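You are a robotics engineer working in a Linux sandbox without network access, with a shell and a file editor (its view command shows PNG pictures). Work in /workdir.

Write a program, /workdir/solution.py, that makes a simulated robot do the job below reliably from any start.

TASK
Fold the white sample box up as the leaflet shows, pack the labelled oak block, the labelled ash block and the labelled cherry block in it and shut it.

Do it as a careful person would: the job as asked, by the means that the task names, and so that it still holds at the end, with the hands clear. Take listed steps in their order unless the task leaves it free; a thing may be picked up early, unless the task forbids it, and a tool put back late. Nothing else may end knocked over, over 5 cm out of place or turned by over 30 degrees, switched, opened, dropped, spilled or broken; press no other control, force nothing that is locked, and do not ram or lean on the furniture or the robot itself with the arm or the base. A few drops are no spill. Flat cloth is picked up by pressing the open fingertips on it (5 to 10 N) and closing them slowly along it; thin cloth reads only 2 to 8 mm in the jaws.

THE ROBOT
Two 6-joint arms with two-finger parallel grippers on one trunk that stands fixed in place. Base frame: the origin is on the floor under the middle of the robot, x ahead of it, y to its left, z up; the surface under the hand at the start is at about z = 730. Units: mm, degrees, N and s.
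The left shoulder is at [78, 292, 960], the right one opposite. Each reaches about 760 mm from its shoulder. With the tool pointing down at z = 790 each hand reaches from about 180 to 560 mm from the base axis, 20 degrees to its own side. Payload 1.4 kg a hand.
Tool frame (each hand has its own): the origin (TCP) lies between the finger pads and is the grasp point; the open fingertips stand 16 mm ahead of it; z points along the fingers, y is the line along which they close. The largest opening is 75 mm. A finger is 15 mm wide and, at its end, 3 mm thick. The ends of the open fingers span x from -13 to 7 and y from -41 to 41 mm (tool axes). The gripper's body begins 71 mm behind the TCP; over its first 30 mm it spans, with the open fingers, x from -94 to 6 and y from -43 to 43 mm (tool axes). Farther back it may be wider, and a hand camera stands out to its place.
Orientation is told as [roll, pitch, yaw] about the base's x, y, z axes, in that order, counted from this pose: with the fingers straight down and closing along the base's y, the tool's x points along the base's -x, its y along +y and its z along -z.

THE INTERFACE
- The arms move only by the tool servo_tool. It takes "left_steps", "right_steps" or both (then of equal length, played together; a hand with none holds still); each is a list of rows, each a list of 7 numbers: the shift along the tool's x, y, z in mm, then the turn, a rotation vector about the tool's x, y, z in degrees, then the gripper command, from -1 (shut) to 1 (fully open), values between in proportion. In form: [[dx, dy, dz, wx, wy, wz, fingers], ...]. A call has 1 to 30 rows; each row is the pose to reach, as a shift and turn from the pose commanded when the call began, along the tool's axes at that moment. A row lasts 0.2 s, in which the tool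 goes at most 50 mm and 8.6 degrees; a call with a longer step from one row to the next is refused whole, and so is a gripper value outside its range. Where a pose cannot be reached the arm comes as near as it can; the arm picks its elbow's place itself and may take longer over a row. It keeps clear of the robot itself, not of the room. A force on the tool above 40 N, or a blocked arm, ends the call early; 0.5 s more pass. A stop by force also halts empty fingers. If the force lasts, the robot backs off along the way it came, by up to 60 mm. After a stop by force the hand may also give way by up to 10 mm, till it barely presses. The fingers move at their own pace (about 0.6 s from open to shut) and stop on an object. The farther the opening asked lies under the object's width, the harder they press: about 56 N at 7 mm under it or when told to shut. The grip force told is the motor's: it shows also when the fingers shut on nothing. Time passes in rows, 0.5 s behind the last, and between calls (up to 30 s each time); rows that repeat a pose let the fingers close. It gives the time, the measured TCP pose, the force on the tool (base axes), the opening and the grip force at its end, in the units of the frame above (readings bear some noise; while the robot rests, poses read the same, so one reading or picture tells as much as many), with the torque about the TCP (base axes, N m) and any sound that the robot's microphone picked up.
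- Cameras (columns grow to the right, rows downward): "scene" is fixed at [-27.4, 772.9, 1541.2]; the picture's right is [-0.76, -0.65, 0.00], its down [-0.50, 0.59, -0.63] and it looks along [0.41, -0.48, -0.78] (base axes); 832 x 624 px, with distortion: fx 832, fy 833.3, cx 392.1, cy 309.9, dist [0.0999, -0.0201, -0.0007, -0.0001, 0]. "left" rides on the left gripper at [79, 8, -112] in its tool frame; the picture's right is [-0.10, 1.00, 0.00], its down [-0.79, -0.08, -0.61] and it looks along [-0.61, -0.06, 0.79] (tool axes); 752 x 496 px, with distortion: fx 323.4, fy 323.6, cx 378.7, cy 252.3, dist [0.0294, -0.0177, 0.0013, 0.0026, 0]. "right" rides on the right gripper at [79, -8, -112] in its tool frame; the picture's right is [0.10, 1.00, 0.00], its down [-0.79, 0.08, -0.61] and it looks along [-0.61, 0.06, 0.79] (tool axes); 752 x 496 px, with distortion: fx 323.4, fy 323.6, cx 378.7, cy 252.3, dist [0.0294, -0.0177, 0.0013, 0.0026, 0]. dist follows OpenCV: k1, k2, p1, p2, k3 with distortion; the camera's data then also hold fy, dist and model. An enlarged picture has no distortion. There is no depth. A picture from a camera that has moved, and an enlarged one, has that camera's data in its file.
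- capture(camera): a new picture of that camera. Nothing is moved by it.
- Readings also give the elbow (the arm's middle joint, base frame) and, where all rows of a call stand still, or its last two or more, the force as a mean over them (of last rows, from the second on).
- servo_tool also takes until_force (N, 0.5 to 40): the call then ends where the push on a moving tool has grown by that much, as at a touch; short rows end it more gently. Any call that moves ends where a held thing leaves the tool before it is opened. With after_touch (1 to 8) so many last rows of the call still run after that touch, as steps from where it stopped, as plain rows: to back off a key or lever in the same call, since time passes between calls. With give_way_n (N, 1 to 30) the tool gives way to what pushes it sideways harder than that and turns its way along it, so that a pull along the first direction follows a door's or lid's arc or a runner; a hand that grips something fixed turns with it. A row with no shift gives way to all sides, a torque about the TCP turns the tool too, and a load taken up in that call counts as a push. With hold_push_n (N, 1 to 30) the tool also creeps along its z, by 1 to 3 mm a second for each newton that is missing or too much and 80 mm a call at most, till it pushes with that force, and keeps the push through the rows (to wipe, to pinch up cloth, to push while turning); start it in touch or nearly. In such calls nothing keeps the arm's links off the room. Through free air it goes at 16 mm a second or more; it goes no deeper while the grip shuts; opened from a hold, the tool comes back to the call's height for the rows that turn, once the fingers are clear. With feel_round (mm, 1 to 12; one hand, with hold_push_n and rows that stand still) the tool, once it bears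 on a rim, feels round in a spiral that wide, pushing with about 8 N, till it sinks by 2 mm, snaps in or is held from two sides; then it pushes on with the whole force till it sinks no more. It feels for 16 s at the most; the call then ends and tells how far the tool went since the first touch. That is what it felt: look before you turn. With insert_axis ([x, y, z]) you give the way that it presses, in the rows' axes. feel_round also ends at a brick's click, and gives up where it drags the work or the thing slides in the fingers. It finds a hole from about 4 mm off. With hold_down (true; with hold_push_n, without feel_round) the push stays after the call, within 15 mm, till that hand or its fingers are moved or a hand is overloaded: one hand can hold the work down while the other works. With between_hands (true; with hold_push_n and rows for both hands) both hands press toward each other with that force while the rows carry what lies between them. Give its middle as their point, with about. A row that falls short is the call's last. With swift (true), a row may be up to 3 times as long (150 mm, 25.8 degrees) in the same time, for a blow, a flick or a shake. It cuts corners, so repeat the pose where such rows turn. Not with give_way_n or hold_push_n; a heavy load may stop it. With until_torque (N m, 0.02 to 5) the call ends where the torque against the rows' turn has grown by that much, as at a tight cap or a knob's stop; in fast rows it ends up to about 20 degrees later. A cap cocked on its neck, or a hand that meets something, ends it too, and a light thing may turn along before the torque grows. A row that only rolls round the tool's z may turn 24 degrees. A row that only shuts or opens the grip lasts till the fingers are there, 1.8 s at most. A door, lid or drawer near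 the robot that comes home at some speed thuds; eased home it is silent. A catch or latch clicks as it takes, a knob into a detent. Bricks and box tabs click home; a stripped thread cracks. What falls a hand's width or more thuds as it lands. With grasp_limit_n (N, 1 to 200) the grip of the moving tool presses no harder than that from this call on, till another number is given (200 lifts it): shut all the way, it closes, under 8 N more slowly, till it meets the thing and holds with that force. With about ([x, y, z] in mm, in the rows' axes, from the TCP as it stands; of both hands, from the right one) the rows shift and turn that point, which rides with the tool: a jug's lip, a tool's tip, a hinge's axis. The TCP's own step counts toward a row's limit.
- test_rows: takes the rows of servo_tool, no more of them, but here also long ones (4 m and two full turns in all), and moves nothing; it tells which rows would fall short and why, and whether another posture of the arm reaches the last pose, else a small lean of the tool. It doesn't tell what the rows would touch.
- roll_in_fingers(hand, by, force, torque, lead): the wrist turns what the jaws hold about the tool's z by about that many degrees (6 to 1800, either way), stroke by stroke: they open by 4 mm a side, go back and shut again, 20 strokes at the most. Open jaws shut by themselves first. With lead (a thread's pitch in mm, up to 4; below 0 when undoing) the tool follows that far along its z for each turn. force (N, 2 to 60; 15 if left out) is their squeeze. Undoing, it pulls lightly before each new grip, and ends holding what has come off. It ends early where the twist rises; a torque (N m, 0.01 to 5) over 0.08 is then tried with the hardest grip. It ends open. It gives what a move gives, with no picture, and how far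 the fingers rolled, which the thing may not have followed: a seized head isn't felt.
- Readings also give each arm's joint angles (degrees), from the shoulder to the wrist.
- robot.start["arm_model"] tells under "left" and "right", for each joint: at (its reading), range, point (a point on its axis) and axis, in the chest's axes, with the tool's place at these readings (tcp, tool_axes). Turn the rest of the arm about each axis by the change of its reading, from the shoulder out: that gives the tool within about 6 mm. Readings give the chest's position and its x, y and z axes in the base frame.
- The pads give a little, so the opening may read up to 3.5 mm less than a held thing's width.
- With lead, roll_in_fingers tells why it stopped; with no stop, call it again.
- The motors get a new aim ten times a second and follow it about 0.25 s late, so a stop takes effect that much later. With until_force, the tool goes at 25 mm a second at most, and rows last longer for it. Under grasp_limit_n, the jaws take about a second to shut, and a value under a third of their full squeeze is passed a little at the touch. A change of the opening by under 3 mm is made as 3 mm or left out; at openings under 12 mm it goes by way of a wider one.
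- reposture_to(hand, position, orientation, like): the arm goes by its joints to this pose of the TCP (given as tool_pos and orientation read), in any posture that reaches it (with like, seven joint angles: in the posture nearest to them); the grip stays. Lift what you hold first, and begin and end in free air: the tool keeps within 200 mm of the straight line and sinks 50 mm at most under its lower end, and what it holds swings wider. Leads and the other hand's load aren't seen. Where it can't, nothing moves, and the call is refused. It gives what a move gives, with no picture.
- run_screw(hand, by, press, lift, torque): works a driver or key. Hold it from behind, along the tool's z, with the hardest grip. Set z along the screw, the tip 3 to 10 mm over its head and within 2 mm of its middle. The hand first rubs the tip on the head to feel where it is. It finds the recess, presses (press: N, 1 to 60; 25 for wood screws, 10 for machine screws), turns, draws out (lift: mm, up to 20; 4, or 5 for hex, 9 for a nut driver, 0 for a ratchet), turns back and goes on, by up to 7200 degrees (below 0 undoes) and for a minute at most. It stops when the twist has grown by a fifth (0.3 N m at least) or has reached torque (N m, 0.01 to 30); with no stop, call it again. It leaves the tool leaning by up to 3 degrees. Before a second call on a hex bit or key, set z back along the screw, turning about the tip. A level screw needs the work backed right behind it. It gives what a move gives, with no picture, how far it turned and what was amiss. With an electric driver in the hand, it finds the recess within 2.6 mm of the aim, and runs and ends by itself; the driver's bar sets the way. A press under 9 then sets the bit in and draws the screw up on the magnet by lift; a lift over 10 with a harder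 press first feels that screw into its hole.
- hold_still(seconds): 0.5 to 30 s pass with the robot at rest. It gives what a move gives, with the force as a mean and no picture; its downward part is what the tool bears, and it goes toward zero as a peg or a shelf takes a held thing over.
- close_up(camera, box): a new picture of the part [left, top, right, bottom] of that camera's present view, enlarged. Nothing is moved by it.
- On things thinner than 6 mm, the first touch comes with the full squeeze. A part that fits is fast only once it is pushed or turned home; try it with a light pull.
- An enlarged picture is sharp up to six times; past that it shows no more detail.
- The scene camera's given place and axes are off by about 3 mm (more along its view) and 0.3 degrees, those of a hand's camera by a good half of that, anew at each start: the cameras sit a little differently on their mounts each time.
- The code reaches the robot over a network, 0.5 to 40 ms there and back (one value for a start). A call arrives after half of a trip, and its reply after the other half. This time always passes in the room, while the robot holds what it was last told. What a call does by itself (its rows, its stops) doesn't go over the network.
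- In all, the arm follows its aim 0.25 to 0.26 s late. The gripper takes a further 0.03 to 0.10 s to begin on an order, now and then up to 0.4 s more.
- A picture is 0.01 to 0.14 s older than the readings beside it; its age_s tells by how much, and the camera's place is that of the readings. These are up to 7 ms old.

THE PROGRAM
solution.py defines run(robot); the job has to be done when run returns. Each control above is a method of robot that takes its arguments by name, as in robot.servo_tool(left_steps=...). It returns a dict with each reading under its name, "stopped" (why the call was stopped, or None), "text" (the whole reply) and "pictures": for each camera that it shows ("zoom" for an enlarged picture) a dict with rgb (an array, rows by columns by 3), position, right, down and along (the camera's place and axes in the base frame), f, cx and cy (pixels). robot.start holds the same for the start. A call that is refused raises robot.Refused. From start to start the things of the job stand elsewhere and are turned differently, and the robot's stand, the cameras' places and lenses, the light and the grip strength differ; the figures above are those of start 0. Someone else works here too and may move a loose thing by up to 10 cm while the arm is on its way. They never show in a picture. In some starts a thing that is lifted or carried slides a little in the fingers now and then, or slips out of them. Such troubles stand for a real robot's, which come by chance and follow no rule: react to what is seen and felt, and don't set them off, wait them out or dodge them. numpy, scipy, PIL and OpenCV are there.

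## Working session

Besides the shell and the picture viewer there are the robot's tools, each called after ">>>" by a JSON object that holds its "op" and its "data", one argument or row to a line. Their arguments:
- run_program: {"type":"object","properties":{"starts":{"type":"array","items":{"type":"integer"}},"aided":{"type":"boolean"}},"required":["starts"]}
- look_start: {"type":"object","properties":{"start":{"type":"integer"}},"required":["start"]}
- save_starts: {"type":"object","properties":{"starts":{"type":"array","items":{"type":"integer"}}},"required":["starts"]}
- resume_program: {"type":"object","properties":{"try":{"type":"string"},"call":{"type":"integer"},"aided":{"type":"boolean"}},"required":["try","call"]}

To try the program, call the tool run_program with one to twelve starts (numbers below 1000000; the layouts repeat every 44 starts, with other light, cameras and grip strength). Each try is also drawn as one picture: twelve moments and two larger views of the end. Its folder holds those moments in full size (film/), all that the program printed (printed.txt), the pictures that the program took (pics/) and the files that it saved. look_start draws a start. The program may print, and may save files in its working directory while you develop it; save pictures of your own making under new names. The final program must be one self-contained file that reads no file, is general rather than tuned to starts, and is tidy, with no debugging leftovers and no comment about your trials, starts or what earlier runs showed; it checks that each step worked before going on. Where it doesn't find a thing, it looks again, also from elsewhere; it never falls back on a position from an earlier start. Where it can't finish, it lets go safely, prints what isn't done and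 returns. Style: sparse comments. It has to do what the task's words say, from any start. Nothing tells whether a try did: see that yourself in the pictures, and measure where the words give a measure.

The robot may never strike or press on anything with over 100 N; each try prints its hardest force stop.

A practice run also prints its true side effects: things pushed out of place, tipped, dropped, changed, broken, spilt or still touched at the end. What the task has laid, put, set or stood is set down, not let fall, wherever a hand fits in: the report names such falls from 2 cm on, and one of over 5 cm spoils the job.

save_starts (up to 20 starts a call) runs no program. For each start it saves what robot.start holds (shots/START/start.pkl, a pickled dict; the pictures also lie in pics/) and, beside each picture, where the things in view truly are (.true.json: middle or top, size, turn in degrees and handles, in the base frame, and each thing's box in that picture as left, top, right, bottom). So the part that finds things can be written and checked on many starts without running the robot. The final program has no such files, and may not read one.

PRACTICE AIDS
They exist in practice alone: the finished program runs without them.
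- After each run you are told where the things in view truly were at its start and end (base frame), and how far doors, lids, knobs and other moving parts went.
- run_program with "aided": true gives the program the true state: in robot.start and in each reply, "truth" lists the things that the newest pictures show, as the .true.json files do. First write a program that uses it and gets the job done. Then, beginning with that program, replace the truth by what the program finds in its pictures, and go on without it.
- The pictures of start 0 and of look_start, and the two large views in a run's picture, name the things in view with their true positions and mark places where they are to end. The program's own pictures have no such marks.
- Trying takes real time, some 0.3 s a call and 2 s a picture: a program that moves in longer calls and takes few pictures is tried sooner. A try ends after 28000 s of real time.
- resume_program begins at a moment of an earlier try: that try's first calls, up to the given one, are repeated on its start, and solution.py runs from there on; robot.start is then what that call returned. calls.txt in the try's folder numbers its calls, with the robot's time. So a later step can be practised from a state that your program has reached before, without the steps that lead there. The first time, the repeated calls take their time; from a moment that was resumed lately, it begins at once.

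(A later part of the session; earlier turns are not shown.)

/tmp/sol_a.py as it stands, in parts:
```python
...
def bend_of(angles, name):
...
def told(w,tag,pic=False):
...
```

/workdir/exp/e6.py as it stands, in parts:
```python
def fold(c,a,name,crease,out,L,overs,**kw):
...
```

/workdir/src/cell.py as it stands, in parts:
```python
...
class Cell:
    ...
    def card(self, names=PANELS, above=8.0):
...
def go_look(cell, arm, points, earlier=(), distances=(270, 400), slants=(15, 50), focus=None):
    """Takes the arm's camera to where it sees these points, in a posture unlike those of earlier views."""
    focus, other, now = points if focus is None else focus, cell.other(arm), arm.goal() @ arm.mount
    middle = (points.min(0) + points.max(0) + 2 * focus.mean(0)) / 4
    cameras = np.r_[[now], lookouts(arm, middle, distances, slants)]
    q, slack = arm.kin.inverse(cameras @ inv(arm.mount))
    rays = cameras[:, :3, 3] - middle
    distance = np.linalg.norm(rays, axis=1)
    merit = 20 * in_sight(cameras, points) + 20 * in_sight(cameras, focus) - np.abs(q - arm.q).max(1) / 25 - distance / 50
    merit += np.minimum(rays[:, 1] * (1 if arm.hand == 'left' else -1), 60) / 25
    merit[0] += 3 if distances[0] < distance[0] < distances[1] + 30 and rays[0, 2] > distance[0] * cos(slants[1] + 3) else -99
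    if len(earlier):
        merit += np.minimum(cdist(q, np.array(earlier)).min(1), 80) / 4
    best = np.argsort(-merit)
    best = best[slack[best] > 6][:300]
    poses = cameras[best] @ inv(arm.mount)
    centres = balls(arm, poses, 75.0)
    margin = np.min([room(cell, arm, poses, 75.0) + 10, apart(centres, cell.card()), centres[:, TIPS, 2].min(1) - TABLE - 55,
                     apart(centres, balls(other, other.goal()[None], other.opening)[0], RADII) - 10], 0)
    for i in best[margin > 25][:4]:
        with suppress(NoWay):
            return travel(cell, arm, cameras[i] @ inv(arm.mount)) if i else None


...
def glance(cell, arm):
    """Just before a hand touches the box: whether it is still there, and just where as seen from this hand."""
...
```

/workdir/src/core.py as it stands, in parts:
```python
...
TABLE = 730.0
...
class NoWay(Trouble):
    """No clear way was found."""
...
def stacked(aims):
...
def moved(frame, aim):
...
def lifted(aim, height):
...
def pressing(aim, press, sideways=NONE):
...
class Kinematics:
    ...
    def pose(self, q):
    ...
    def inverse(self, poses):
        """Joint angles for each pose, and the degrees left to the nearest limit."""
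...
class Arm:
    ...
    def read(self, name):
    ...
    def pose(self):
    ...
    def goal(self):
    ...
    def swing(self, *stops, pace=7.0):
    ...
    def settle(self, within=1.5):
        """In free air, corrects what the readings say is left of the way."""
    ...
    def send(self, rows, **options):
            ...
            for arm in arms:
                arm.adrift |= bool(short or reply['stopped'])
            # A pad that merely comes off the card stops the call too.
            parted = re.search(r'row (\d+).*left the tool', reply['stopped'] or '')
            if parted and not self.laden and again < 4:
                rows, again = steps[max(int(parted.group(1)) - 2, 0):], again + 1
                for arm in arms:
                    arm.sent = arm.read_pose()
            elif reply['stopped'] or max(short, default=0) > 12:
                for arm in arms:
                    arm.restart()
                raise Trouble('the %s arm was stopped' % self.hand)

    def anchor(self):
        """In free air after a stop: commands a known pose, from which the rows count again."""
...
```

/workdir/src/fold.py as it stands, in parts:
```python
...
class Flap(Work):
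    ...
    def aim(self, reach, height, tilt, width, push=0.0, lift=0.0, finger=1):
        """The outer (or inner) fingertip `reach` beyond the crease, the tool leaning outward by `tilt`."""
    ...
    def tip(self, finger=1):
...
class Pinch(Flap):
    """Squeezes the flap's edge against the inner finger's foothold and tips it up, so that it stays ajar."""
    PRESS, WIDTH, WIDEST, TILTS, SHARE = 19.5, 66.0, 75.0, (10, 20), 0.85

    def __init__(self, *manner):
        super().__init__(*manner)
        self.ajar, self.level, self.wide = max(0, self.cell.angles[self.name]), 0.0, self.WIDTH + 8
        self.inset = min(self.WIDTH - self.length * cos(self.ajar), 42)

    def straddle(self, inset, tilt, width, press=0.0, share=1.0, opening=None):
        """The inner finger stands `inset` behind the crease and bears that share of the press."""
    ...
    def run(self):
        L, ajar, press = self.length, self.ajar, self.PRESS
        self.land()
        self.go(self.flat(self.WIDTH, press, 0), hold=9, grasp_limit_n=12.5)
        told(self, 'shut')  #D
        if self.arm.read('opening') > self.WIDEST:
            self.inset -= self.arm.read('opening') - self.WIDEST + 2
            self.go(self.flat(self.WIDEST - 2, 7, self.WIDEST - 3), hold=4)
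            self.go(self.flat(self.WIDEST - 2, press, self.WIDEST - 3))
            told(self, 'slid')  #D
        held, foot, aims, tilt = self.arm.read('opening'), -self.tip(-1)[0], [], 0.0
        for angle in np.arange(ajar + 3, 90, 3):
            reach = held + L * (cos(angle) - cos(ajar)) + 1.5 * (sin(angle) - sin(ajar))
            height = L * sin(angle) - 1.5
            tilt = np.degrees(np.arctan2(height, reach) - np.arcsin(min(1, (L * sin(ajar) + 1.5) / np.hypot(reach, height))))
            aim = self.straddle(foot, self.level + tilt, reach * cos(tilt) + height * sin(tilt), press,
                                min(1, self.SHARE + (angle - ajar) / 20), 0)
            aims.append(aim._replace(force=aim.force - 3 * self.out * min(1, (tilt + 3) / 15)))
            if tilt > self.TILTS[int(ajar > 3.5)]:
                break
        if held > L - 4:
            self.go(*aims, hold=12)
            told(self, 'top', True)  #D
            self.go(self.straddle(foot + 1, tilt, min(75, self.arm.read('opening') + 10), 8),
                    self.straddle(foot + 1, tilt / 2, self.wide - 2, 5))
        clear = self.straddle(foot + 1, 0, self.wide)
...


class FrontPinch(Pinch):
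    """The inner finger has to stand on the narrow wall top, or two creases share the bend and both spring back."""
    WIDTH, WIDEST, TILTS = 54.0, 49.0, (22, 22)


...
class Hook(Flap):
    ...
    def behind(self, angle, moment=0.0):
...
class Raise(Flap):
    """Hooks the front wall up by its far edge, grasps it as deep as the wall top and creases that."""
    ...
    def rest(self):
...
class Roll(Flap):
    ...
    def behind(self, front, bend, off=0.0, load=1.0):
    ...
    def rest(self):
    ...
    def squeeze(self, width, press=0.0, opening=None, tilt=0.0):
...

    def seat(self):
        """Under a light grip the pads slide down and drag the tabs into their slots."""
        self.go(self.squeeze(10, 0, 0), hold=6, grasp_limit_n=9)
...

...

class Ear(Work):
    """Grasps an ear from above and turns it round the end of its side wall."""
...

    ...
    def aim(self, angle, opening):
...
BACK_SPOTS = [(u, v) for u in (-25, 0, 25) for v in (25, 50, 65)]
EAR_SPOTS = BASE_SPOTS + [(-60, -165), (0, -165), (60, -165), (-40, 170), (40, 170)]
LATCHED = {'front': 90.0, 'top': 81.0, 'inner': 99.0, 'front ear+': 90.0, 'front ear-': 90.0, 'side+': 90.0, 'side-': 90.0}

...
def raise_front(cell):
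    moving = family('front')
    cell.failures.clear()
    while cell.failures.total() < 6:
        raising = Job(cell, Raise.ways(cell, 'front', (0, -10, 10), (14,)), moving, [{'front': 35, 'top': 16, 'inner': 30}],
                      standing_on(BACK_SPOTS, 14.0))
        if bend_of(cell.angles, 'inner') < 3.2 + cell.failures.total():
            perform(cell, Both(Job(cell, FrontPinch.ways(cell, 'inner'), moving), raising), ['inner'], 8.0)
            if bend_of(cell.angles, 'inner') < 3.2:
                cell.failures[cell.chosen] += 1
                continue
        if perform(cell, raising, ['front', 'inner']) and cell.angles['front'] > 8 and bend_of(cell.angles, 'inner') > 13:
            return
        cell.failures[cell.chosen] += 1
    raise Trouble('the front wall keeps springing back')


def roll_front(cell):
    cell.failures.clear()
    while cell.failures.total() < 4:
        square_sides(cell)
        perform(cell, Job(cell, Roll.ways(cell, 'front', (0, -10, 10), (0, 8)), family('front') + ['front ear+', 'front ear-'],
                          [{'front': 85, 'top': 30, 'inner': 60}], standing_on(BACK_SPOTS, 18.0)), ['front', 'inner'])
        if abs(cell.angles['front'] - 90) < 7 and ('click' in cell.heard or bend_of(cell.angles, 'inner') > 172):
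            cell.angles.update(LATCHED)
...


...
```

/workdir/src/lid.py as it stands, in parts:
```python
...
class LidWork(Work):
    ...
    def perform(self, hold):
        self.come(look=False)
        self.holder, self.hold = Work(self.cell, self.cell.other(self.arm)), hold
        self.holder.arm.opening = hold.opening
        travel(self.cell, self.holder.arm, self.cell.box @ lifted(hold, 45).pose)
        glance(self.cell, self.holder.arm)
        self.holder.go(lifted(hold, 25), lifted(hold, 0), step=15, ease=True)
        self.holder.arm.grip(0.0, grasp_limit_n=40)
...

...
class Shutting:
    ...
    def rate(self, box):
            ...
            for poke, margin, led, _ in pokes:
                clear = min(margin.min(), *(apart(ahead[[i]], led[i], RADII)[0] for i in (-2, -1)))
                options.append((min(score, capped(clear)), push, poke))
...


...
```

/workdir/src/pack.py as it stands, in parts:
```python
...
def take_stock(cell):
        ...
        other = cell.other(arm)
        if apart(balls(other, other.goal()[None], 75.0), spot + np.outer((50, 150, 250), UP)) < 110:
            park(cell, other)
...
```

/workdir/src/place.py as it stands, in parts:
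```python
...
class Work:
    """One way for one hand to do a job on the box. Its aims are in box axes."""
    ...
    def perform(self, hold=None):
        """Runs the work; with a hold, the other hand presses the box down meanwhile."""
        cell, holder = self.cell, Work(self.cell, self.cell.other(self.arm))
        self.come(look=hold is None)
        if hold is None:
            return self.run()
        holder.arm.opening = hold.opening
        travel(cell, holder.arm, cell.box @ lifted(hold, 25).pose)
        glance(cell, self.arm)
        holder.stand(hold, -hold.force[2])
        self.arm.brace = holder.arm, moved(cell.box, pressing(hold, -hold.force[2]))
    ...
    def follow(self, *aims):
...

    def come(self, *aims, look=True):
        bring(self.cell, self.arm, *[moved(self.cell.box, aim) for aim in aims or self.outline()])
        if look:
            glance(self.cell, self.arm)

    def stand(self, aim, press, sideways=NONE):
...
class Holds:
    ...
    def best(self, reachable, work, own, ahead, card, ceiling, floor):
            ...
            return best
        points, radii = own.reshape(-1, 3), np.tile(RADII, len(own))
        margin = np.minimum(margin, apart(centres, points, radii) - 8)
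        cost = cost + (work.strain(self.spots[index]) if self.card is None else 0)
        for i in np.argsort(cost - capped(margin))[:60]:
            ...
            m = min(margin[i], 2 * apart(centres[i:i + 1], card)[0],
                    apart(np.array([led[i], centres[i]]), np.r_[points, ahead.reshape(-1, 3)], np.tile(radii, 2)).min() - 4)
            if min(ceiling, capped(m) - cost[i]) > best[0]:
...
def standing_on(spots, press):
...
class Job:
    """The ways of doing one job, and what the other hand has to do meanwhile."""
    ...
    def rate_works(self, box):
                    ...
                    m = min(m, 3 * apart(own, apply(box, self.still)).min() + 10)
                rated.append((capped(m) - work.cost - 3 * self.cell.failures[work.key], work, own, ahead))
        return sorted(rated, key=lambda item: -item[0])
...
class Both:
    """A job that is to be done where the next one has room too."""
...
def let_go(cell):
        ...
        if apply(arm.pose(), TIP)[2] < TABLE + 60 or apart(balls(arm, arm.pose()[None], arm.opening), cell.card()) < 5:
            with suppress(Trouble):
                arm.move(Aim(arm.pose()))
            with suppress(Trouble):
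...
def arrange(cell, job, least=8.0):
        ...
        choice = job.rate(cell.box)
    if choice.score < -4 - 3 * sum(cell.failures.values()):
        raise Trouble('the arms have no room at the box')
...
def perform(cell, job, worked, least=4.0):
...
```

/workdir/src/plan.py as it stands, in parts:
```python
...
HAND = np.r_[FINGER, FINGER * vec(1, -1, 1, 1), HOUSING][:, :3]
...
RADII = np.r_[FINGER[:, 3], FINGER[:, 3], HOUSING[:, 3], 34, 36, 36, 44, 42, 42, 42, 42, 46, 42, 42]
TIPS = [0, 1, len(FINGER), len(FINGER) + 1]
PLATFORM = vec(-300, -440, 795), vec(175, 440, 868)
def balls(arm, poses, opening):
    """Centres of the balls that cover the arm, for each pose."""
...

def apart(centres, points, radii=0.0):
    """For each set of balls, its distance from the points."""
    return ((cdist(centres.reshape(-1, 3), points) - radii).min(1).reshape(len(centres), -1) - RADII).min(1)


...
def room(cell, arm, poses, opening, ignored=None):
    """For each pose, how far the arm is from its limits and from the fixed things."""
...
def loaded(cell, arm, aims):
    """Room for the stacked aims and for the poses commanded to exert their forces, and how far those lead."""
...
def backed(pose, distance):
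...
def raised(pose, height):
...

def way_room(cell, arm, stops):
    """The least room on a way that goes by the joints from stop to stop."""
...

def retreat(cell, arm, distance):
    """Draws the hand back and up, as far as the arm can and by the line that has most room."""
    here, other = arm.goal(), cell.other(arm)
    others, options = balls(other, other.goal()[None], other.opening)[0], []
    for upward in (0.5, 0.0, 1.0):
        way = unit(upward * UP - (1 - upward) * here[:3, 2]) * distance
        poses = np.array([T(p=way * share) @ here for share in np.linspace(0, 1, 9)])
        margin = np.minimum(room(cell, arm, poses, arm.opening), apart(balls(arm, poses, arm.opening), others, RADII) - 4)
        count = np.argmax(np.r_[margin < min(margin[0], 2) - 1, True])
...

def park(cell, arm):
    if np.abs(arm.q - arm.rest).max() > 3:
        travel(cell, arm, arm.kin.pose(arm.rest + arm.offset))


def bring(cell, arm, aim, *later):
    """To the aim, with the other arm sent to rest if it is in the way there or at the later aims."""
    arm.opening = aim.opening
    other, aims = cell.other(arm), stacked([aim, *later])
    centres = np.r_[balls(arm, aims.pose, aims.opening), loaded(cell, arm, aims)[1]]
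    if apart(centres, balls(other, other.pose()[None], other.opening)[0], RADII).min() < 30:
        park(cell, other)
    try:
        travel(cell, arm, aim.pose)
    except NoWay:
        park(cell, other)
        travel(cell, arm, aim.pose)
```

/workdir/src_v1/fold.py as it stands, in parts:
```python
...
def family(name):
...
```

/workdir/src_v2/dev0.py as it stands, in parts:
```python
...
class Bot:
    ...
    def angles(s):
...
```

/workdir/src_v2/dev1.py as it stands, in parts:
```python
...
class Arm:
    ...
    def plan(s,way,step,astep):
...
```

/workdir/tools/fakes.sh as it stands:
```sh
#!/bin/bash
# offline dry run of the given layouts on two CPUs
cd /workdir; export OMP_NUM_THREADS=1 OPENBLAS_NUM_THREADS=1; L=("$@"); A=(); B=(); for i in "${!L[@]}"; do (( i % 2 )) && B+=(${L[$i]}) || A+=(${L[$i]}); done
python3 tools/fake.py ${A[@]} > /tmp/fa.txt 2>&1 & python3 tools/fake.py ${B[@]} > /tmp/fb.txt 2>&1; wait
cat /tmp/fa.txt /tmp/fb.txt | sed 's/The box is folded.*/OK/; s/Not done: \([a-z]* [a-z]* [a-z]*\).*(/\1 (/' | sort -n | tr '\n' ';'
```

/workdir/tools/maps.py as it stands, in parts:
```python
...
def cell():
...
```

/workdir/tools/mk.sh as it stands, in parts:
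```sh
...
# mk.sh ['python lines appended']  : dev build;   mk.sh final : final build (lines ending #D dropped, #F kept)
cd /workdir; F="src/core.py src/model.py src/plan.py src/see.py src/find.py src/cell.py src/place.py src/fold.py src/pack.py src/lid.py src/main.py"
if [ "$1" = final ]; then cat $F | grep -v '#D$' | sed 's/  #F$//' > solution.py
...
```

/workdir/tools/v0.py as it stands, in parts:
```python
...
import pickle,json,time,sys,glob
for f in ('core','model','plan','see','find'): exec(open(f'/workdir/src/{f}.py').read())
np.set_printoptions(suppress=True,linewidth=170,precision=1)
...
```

```bash
cd /workdir
python3 - <<'E'
def sub(f,a,b,n=1):
    p='/workdir/src/'+f; s=open(p).read(); assert s.count(a)>=1,(f,a); assert n==0 or s.count(a)==n,(f,a,s.count(a)); open(p,'w').write(s.replace(a,b))
sub('core.py','''            elif reply['stopped'] or max(short, default=0) > 12:
''','''            elif reply['stopped'] or max(short, default=0) > 12 or 'would meet' in reply['text']:
''')
p='/workdir/src/plan.py'; s=open(p).read()
s=s.replace('''TIPS = [0, 1,''','''BERTH = RADII + np.r_[np.zeros(len(HAND) + 3), 0, 8, 16, 26, 36, 45, 45, 45]  # what the other arm has to keep off
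TIPS = [0, 1,''')
s=s.replace('''def apart(centres, points, radii=0.0):
    """For each set of balls, its distance from the points."""
    return ((cdist(centres.reshape(-1, 3), points) - radii).min(1).reshape(len(centres), -1) - RADII).min(1)
''','''def apart(centres, points):
    """For each set of balls, its distance from the points."""
    return (cdist(centres.reshape(-1, 3), points).min(1).reshape(len(centres), -1) - RADII).min(1)


def between(centres, others):
    """For each set of balls, its distance from all sets of the other arm."""
    distances = cdist(centres.reshape(-1, 3), others.reshape(-1, 3)) - np.tile(BERTH, len(others))
    return (distances.min(1).reshape(len(centres), -1) - BERTH).min(1)


def bulk(arm, q=None):
    """The arm's balls in that posture, or as it stands."""
    return balls(arm, arm.kin.pose((arm.q if q is None else q) + arm.offset)[None], arm.opening)
''')
a=s.index('def way_room'); b=s.index('def retreat')
s=s[:a]+'''def way_room(cell, arm, stops, others):
    """The least room on a way that goes by the joints from stop to stop."""
    q = np.concatenate([np.linspace(a, b, int(np.abs(b - a).max() / 3) + 2)[1:] for a, b in zip(stops, stops[1:])])
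    poses = arm.kin.pose(q + arm.offset)
    centres = balls(arm, poses, arm.opening)
    return min(room(cell, arm, poses, arm.opening).min(), apart(centres, cell.card()).min(),
               centres[:, TIPS, 2].min() - TABLE - 12, between(centres, others).min() - 8)


def posture(arm, pose):
    (q,), (slack,) = arm.kin.inverse(pose[None])
    return q - arm.offset if slack > -1 else None


def route(cell, arm, start, end, others):
    """The shortest way between two postures that is clear, and by how much it has less room than its ends allow."""
    here, there = arm.kin.pose(np.array([start, end]) + arm.offset)
    ways, dice = [[start, end]], np.random.default_rng(cell.failures.total())
    for height in (90, 140, 200):
        for stops in ((raised(here, height), raised(there, height)), (backed(here, height - 50), backed(there, height - 50))):
            ways.append([start, *(q for q in (posture(arm, pose) for pose in stops) if q is not None), end])
    for i in range(120):
        way = ways[1 + i % 6]
        middle = (way[1] + way[-2] + arm.rest * i / 60) / (2 + i / 60) + dice.normal(0, 8 + i / 6, 6)
        if np.all(np.abs(middle - arm.kin.limits.mean(1)) < np.ptp(arm.kin.limits, axis=1) / 2 - 4):
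            ways.append([start, way[1], middle, way[-2], end])
    enough = min(16.0, way_room(cell, arm, [end, end], others) - 2, way_room(cell, arm, [start, start], others) - 2)
    margins = []
    for i, way in enumerate(ways):
        margins.append(way_room(cell, arm, way, others))
        if max(margins) >= enough - i / 25:
            break
    best = int(np.argmax(margins))
    return ways[best][1:], enough - margins[best] if margins[best] > min(enough - 5, 0) else np.inf


def convoy(cell, *orders):
    """Each order lists the arms that move in turn, with their postures; plays the first order that is clear."""
    options = []
    for order in orders:
        at, legs, lack = {arm: arm.q for arm in cell.arms.values()}, [], 0.0
        for arm, end in order:
            if end is None:
                raise NoWay('a pose is out of reach')
            others = bulk(cell.other(arm), at[cell.other(arm)])
            if between(bulk(arm, end), others)[0] < 0:
                lack = np.inf
            if lack < np.inf and np.abs(end - at[arm]).max() > 0.2:
                stops, short = route(cell, arm, at[arm], end, others)
                at[arm], legs, lack = end, legs + [(arm, stops)], max(lack, short)
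        options.append((lack, legs))
        if lack < 5:
            break
    lack, legs = min(options, key=lambda option: option[0])
    if lack == np.inf:
        raise NoWay('there is no clear way')
    for arm, stops in legs:
        if arm.adrift:
            arm.anchor()
        arm.swing(*stops)


def travel(cell, arm, pose):
    convoy(cell, [(arm, posture(arm, pose))])


'''+s[b:]
s=s.replace('''    here, other = arm.goal(), cell.other(arm)
    others, options = balls(other, other.goal()[None], other.opening)[0], []
''','''    here, others, options = arm.goal(), bulk(cell.other(arm)), []
''').replace("apart(balls(arm, poses, arm.opening), others, RADII) - 4","between(balls(arm, poses, arm.opening), others) - 4")
a=s.index('def park')
s=s[:a]+'''def park(cell, arm):
    other = cell.other(arm)
    convoy(cell, [(arm, arm.rest)], [(other, other.rest), (arm, arm.rest)])


def bring(cell, arm, aim, *later):
    """To the aim, with the other arm sent to rest if it is in the way there or at the later aims."""
    arm.opening = aim.opening
    other, aims = cell.other(arm), stacked([aim, *later])
    centres = np.r_[balls(arm, aims.pose, aims.opening), loaded(cell, arm, aims)[1]]
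    go, yields = (arm, posture(arm, aim.pose)), (other, other.rest)
    orders = [go], [yields, go], [(arm, arm.rest), yields, go]
    convoy(cell, *orders[int(between(centres, bulk(other)).min() < 30):])


def bring_both(cell, arm, aim, others_aim):
    other = cell.other(arm)
    arm.opening, other.opening = aim.opening, others_aim.opening
    one, two = (arm, posture(arm, aim.pose)), (other, posture(other, others_aim.pose))
    rests = (other, other.rest), (arm, arm.rest)
    convoy(cell, [one, two], [two, one], [rests[0], one, two], [rests[1], two, one], [*rests, two, one], [*rests[::-1], one, two])
'''
open(p,'w').write(s)
sub('cell.py','apart(centres, balls(other, other.goal()[None], other.opening)[0], RADII) - 10','between(centres, bulk(other)) - 10')
sub('cell.py','        with suppress(NoWay):\n            return travel','        with suppress(Trouble):\n            return travel')
sub('place.py','''        self.come(look=hold is None)
        if hold is None:
            return self.run()
        holder.arm.opening = hold.opening
        travel(cell, holder.arm, cell.box @ lifted(hold, 25).pose)
        glance(cell, self.arm)
''','''        if hold is None:
            self.come()
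            return self.run()
        bring_both(cell, self.arm, moved(cell.box, self.outline()[0]), moved(cell.box, lifted(hold, 25)))
        glance(cell, self.arm)
''')
sub('place.py','''    def come(self, *aims, look=True):
        bring(self.cell, self.arm, *[moved(self.cell.box, aim) for aim in aims or self.outline()])
        if look:
            glance(self.cell, self.arm)
''','''    def come(self):
        bring(self.cell, self.arm, *[moved(self.cell.box, aim) for aim in self.outline()])
        glance(self.cell, self.arm)

    def blame(self):
        """What it costs that this way, or ways like it, have failed."""
        return sum(6 * count * np.mean([a == b for a, b in zip(key, self.key)]) ** 3
                   for key, count in self.cell.failures.items() if key[:2] == self.key[:2])
''')
sub('place.py','''        points, radii = own.reshape(-1, 3), np.tile(RADII, len(own))
        margin = np.minimum(margin, apart(centres, points, radii) - 8)
''','''        margin = np.minimum(margin, between(centres, own) - 8)
''')
sub('place.py','''apart(np.array([led[i], centres[i]]), np.r_[points, ahead.reshape(-1, 3)], np.tile(radii, 2)).min() - 4)''','''between(np.array([led[i], centres[i]]), np.r_[own, ahead]).min() - 4)''')
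sub('place.py','3 * self.cell.failures[work.key]','work.blame()')
sub('place.py','-4 - 3 * sum(cell.failures.values())','-4 - 6 * cell.failures.total()')
sub('pack.py','apart(balls(other, other.goal()[None], 75.0), spot','apart(bulk(other), spot')
sub('lid.py','''        self.come(look=False)
        self.holder, self.hold = Work(self.cell, self.cell.other(self.arm)), hold
        self.holder.arm.opening = hold.opening
        travel(self.cell, self.holder.arm, self.cell.box @ lifted(hold, 45).pose)
        glance(self.cell, self.holder.arm)
''','''        cell = self.cell
        self.holder, self.hold = Work(cell, cell.other(self.arm)), hold
        bring_both(cell, self.arm, moved(cell.box, self.outline()[0]), moved(cell.box, lifted(hold, 45)))
        glance(cell, self.holder.arm)
''')
sub('lid.py','apart(ahead[[i]], led[i], RADII)[0]','between(ahead[[i]], led[[i]])[0]')
# pinch with pauses
sub('fold.py','''PRESS, WIDTH, WIDEST, TILTS, SHARE = 19.5, 66.0, 75.0, (10, 20), 0.85''','''PRESS, WIDTH, WIDEST, TILT, SHARE = 19.5, 66.0, 75.0, 19.0, 0.85''')
sub('fold.py','WIDTH, WIDEST, TILTS = 54.0, 49.0, (22, 22)','WIDTH, WIDEST = 54.0, 49.0')
sub('fold.py','''            aims.append(aim._replace(force=aim.force - 3 * self.out * min(1, (tilt + 3) / 15)))
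            if tilt > self.TILTS[int(ajar > 3.5)]:
                break
        if held > L - 4:
            self.go(*aims, hold=12)
''','''            # A crease sets only with time, and the edge may slip off before the end.
            aims += [aim._replace(force=aim.force - 3 * self.out * min(1, (tilt + 3) / 15))] * (4 if angle > 17 else 1)
            if tilt > self.TILT:
                break
        if held > L - 4:
            self.go(*aims, hold=7)
''')
p='/workdir/src/fold.py'; s=open(p).read()
a=s.index('    def seat(self):'); b=s.index('class Ear(Work):')
s=s[:a]+'''    def ridge(self, reach, press=0.0):
        """The shut jaws on the wall top."""
        return pressing(self.aim(reach, 51.5, 0, 0), press)

    def seat(self):
        """Under a light grip the pads drag the tabs into the mouths of their slots; a press from above sends them home."""
        self.go(self.squeeze(10, -2, 0), hold=20)
        reach = (self.tip()[0] + self.tip(-1)[0]) / 2 - 1
        self.go(self.squeeze(10, 0, 0), hold=6, grasp_limit_n=9)
        self.go(*[self.squeeze(10, press, 0) for press in (14, 14, 14, 19)], hold=5, step=2)
        self.go(self.squeeze(10, 0, 0))
        told(self, 'down', True)  #D
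        over = lifted(self.ridge(reach), 10)
        self.go(self.squeeze(10, 0, 22), over._replace(opening=22.0), over, over, step=20, grasp_limit_n=200)
        told(self, 'above', True)  #D
        self.go(self.ridge(reach), *[self.ridge(reach, press) for press in (5, 8, 12, 18, 24)], hold=5, step=4)
        told(self, 'ridge', True)  #D
        self.go(self.ridge(reach, 4), over)

    def outline(self):
        start = self.behind(*self.rest(), 14, 0)
        return [lifted(start, 50), start, self.behind(70, 60), self.behind(90, 100), self.squeeze(40, 6), self.ridge(-3, 20)]

    def run(self):
        front, bend = self.rest()
        self.go(self.behind(front, bend, 14, 0), step=15, ease=True)
        self.arm.settle()
        self.go(self.behind(front, bend, 0, 0), step=8)
        way = [*np.linspace((front + 8, bend + 14), (88, bend + 22), 6), *[(90, a) for a in range(66, 140, 12) if a > bend + 26]]
        self.follow(*[self.behind(*state) for state in way])
        told(self, 'rolled', True)  #D
        self.go(self.aim(-28, 22, 0, 34, 0, -8, finger=-1), self.squeeze(24, 6), self.squeeze(18, 2), step=4, grasp_limit_n=200)
        for tilt in (0, 0, -3, 3, -3, 0, -6, 4, -6, 0):
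            self.go(self.squeeze(10, -2, 0, tilt), hold=6)
            told(self, 'hard')  #D
            if self.arm.read('opening') < 11:
                break
        if 5 < self.arm.read('opening') < 11:
            self.seat()
        else:
            self.go(self.squeeze(10, 0, 40), hold=2)
        retreat(self.cell, self.arm, 60)


'''+s[b:]
s=s.replace('''        if bend_of(cell.angles, 'inner') < 3.2 + cell.failures.total():
            perform(cell, Both(Job(cell, FrontPinch.ways(cell, 'inner'), moving), raising), ['inner'], 8.0)
            if bend_of(cell.angles, 'inner') < 3.2:
                cell.failures[cell.chosen] += 1
                continue
        if perform(cell, raising, ['front', 'inner']) and cell.angles['front'] > 8 and bend_of(cell.angles, 'inner') > 13:
            return
''','''        if perform(cell, raising, ['front', 'inner']) and cell.angles['front'] > 8:
            return
''').replace('''        raising = Job(cell, Raise.ways(cell, 'front', (0, -10, 10), (14,)), moving, [{'front': 35, 'top': 16, 'inner': 30}],
                      standing_on(BACK_SPOTS, 14.0))
        if perform(cell, raising,''','''        if cell.angles['front'] < 8:
            perform(cell, Both(Job(cell, FrontPinch.ways(cell, 'inner'), moving), raising()), ['inner'], 8.0)
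        if perform(cell, raising(),''').replace('''    moving = family('front')
    cell.failures.clear()
    while cell.failures.total() < 6:
''','''    def raising():
        return Job(cell, Raise.ways(cell, 'front', (0, -10, 10), (14,)), moving, [{'front': 35, 'top': 16, 'inner': 30}],
                   standing_on(BACK_SPOTS, 14.0))
    moving = family('front')
    cell.failures.clear()
    while cell.failures.total() < 6:
''')
s=s.replace('''def roll_front(cell):
    cell.failures.clear()
    while cell.failures.total() < 4:''','''def roll_front(cell):
    cell.failures.clear()
    cell.heard = ''
    while cell.failures.total() < 6:''').replace("""abs(cell.angles['front'] - 90) < 7 and ('click' in cell.heard or bend_of(cell.angles, 'inner') > 172)""","""abs(cell.angles['front'] - 90) < 7 and cell.heard.count('click') > 1""")
s=s.replace("'top': 81.0, 'inner': 99.0","'top': 88.0, 'inner': 92.0")
open(p,'w').write(s)
E
grep -n "RADII)" src/*.py | grep apart; tools/mk.sh; sed -i 's/s.r\[.time.\]+=0.5+0.2\*n/s.r["time"]+=0.5+0.2*n/' tools/fake.py; time tools/fakes.sh 0 8 14 3; grep -e TROU -e Error /tmp/fake/{0,8,14}/log.txt | cut -c1-120 | head -5
```

```text
0 OK;3 packing the blocks (0 of the blocks are in the box).;8 packing the blocks (2 of the blocks are in the box).;14 packing the blocks (the arms have no room at the box).;/tmp/fake/8/log.txt:459 TROUBLE a pose is out of reach
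/tmp/fake/8/log.txt:462 TROUBLE a pose is out of reach
/tmp/fake/8/log.txt:465 TROUBLE a pose is out of reach
/tmp/fake/8/log.txt:468 TROUBLE a pose is out of reach
/tmp/fake/8/log.txt:471 TROUBLE a pose is out of reach
real	1m13.542s
user	2m18.123s
sys	0m4.461s
```

```bash
cd /workdir; ls; wc -l src/*.py
```

```text
__pycache__
cal0.pkl
exp
layouts.pkl
old
pics
runs
shots
solution.py
src
src_v1
src_v2
start0
tools
view
   195 src/cell.py
   356 src/core.py
    81 src/dbg.py
    94 src/dev0.py
    39 src/dev1.py
    91 src/find.py
   439 src/fold.py
   187 src/lid.py
    24 src/main.py
    80 src/model.py
   181 src/pack.py
   357 src/place.py
   186 src/plan.py
   326 src/see.py
  2636 total
```

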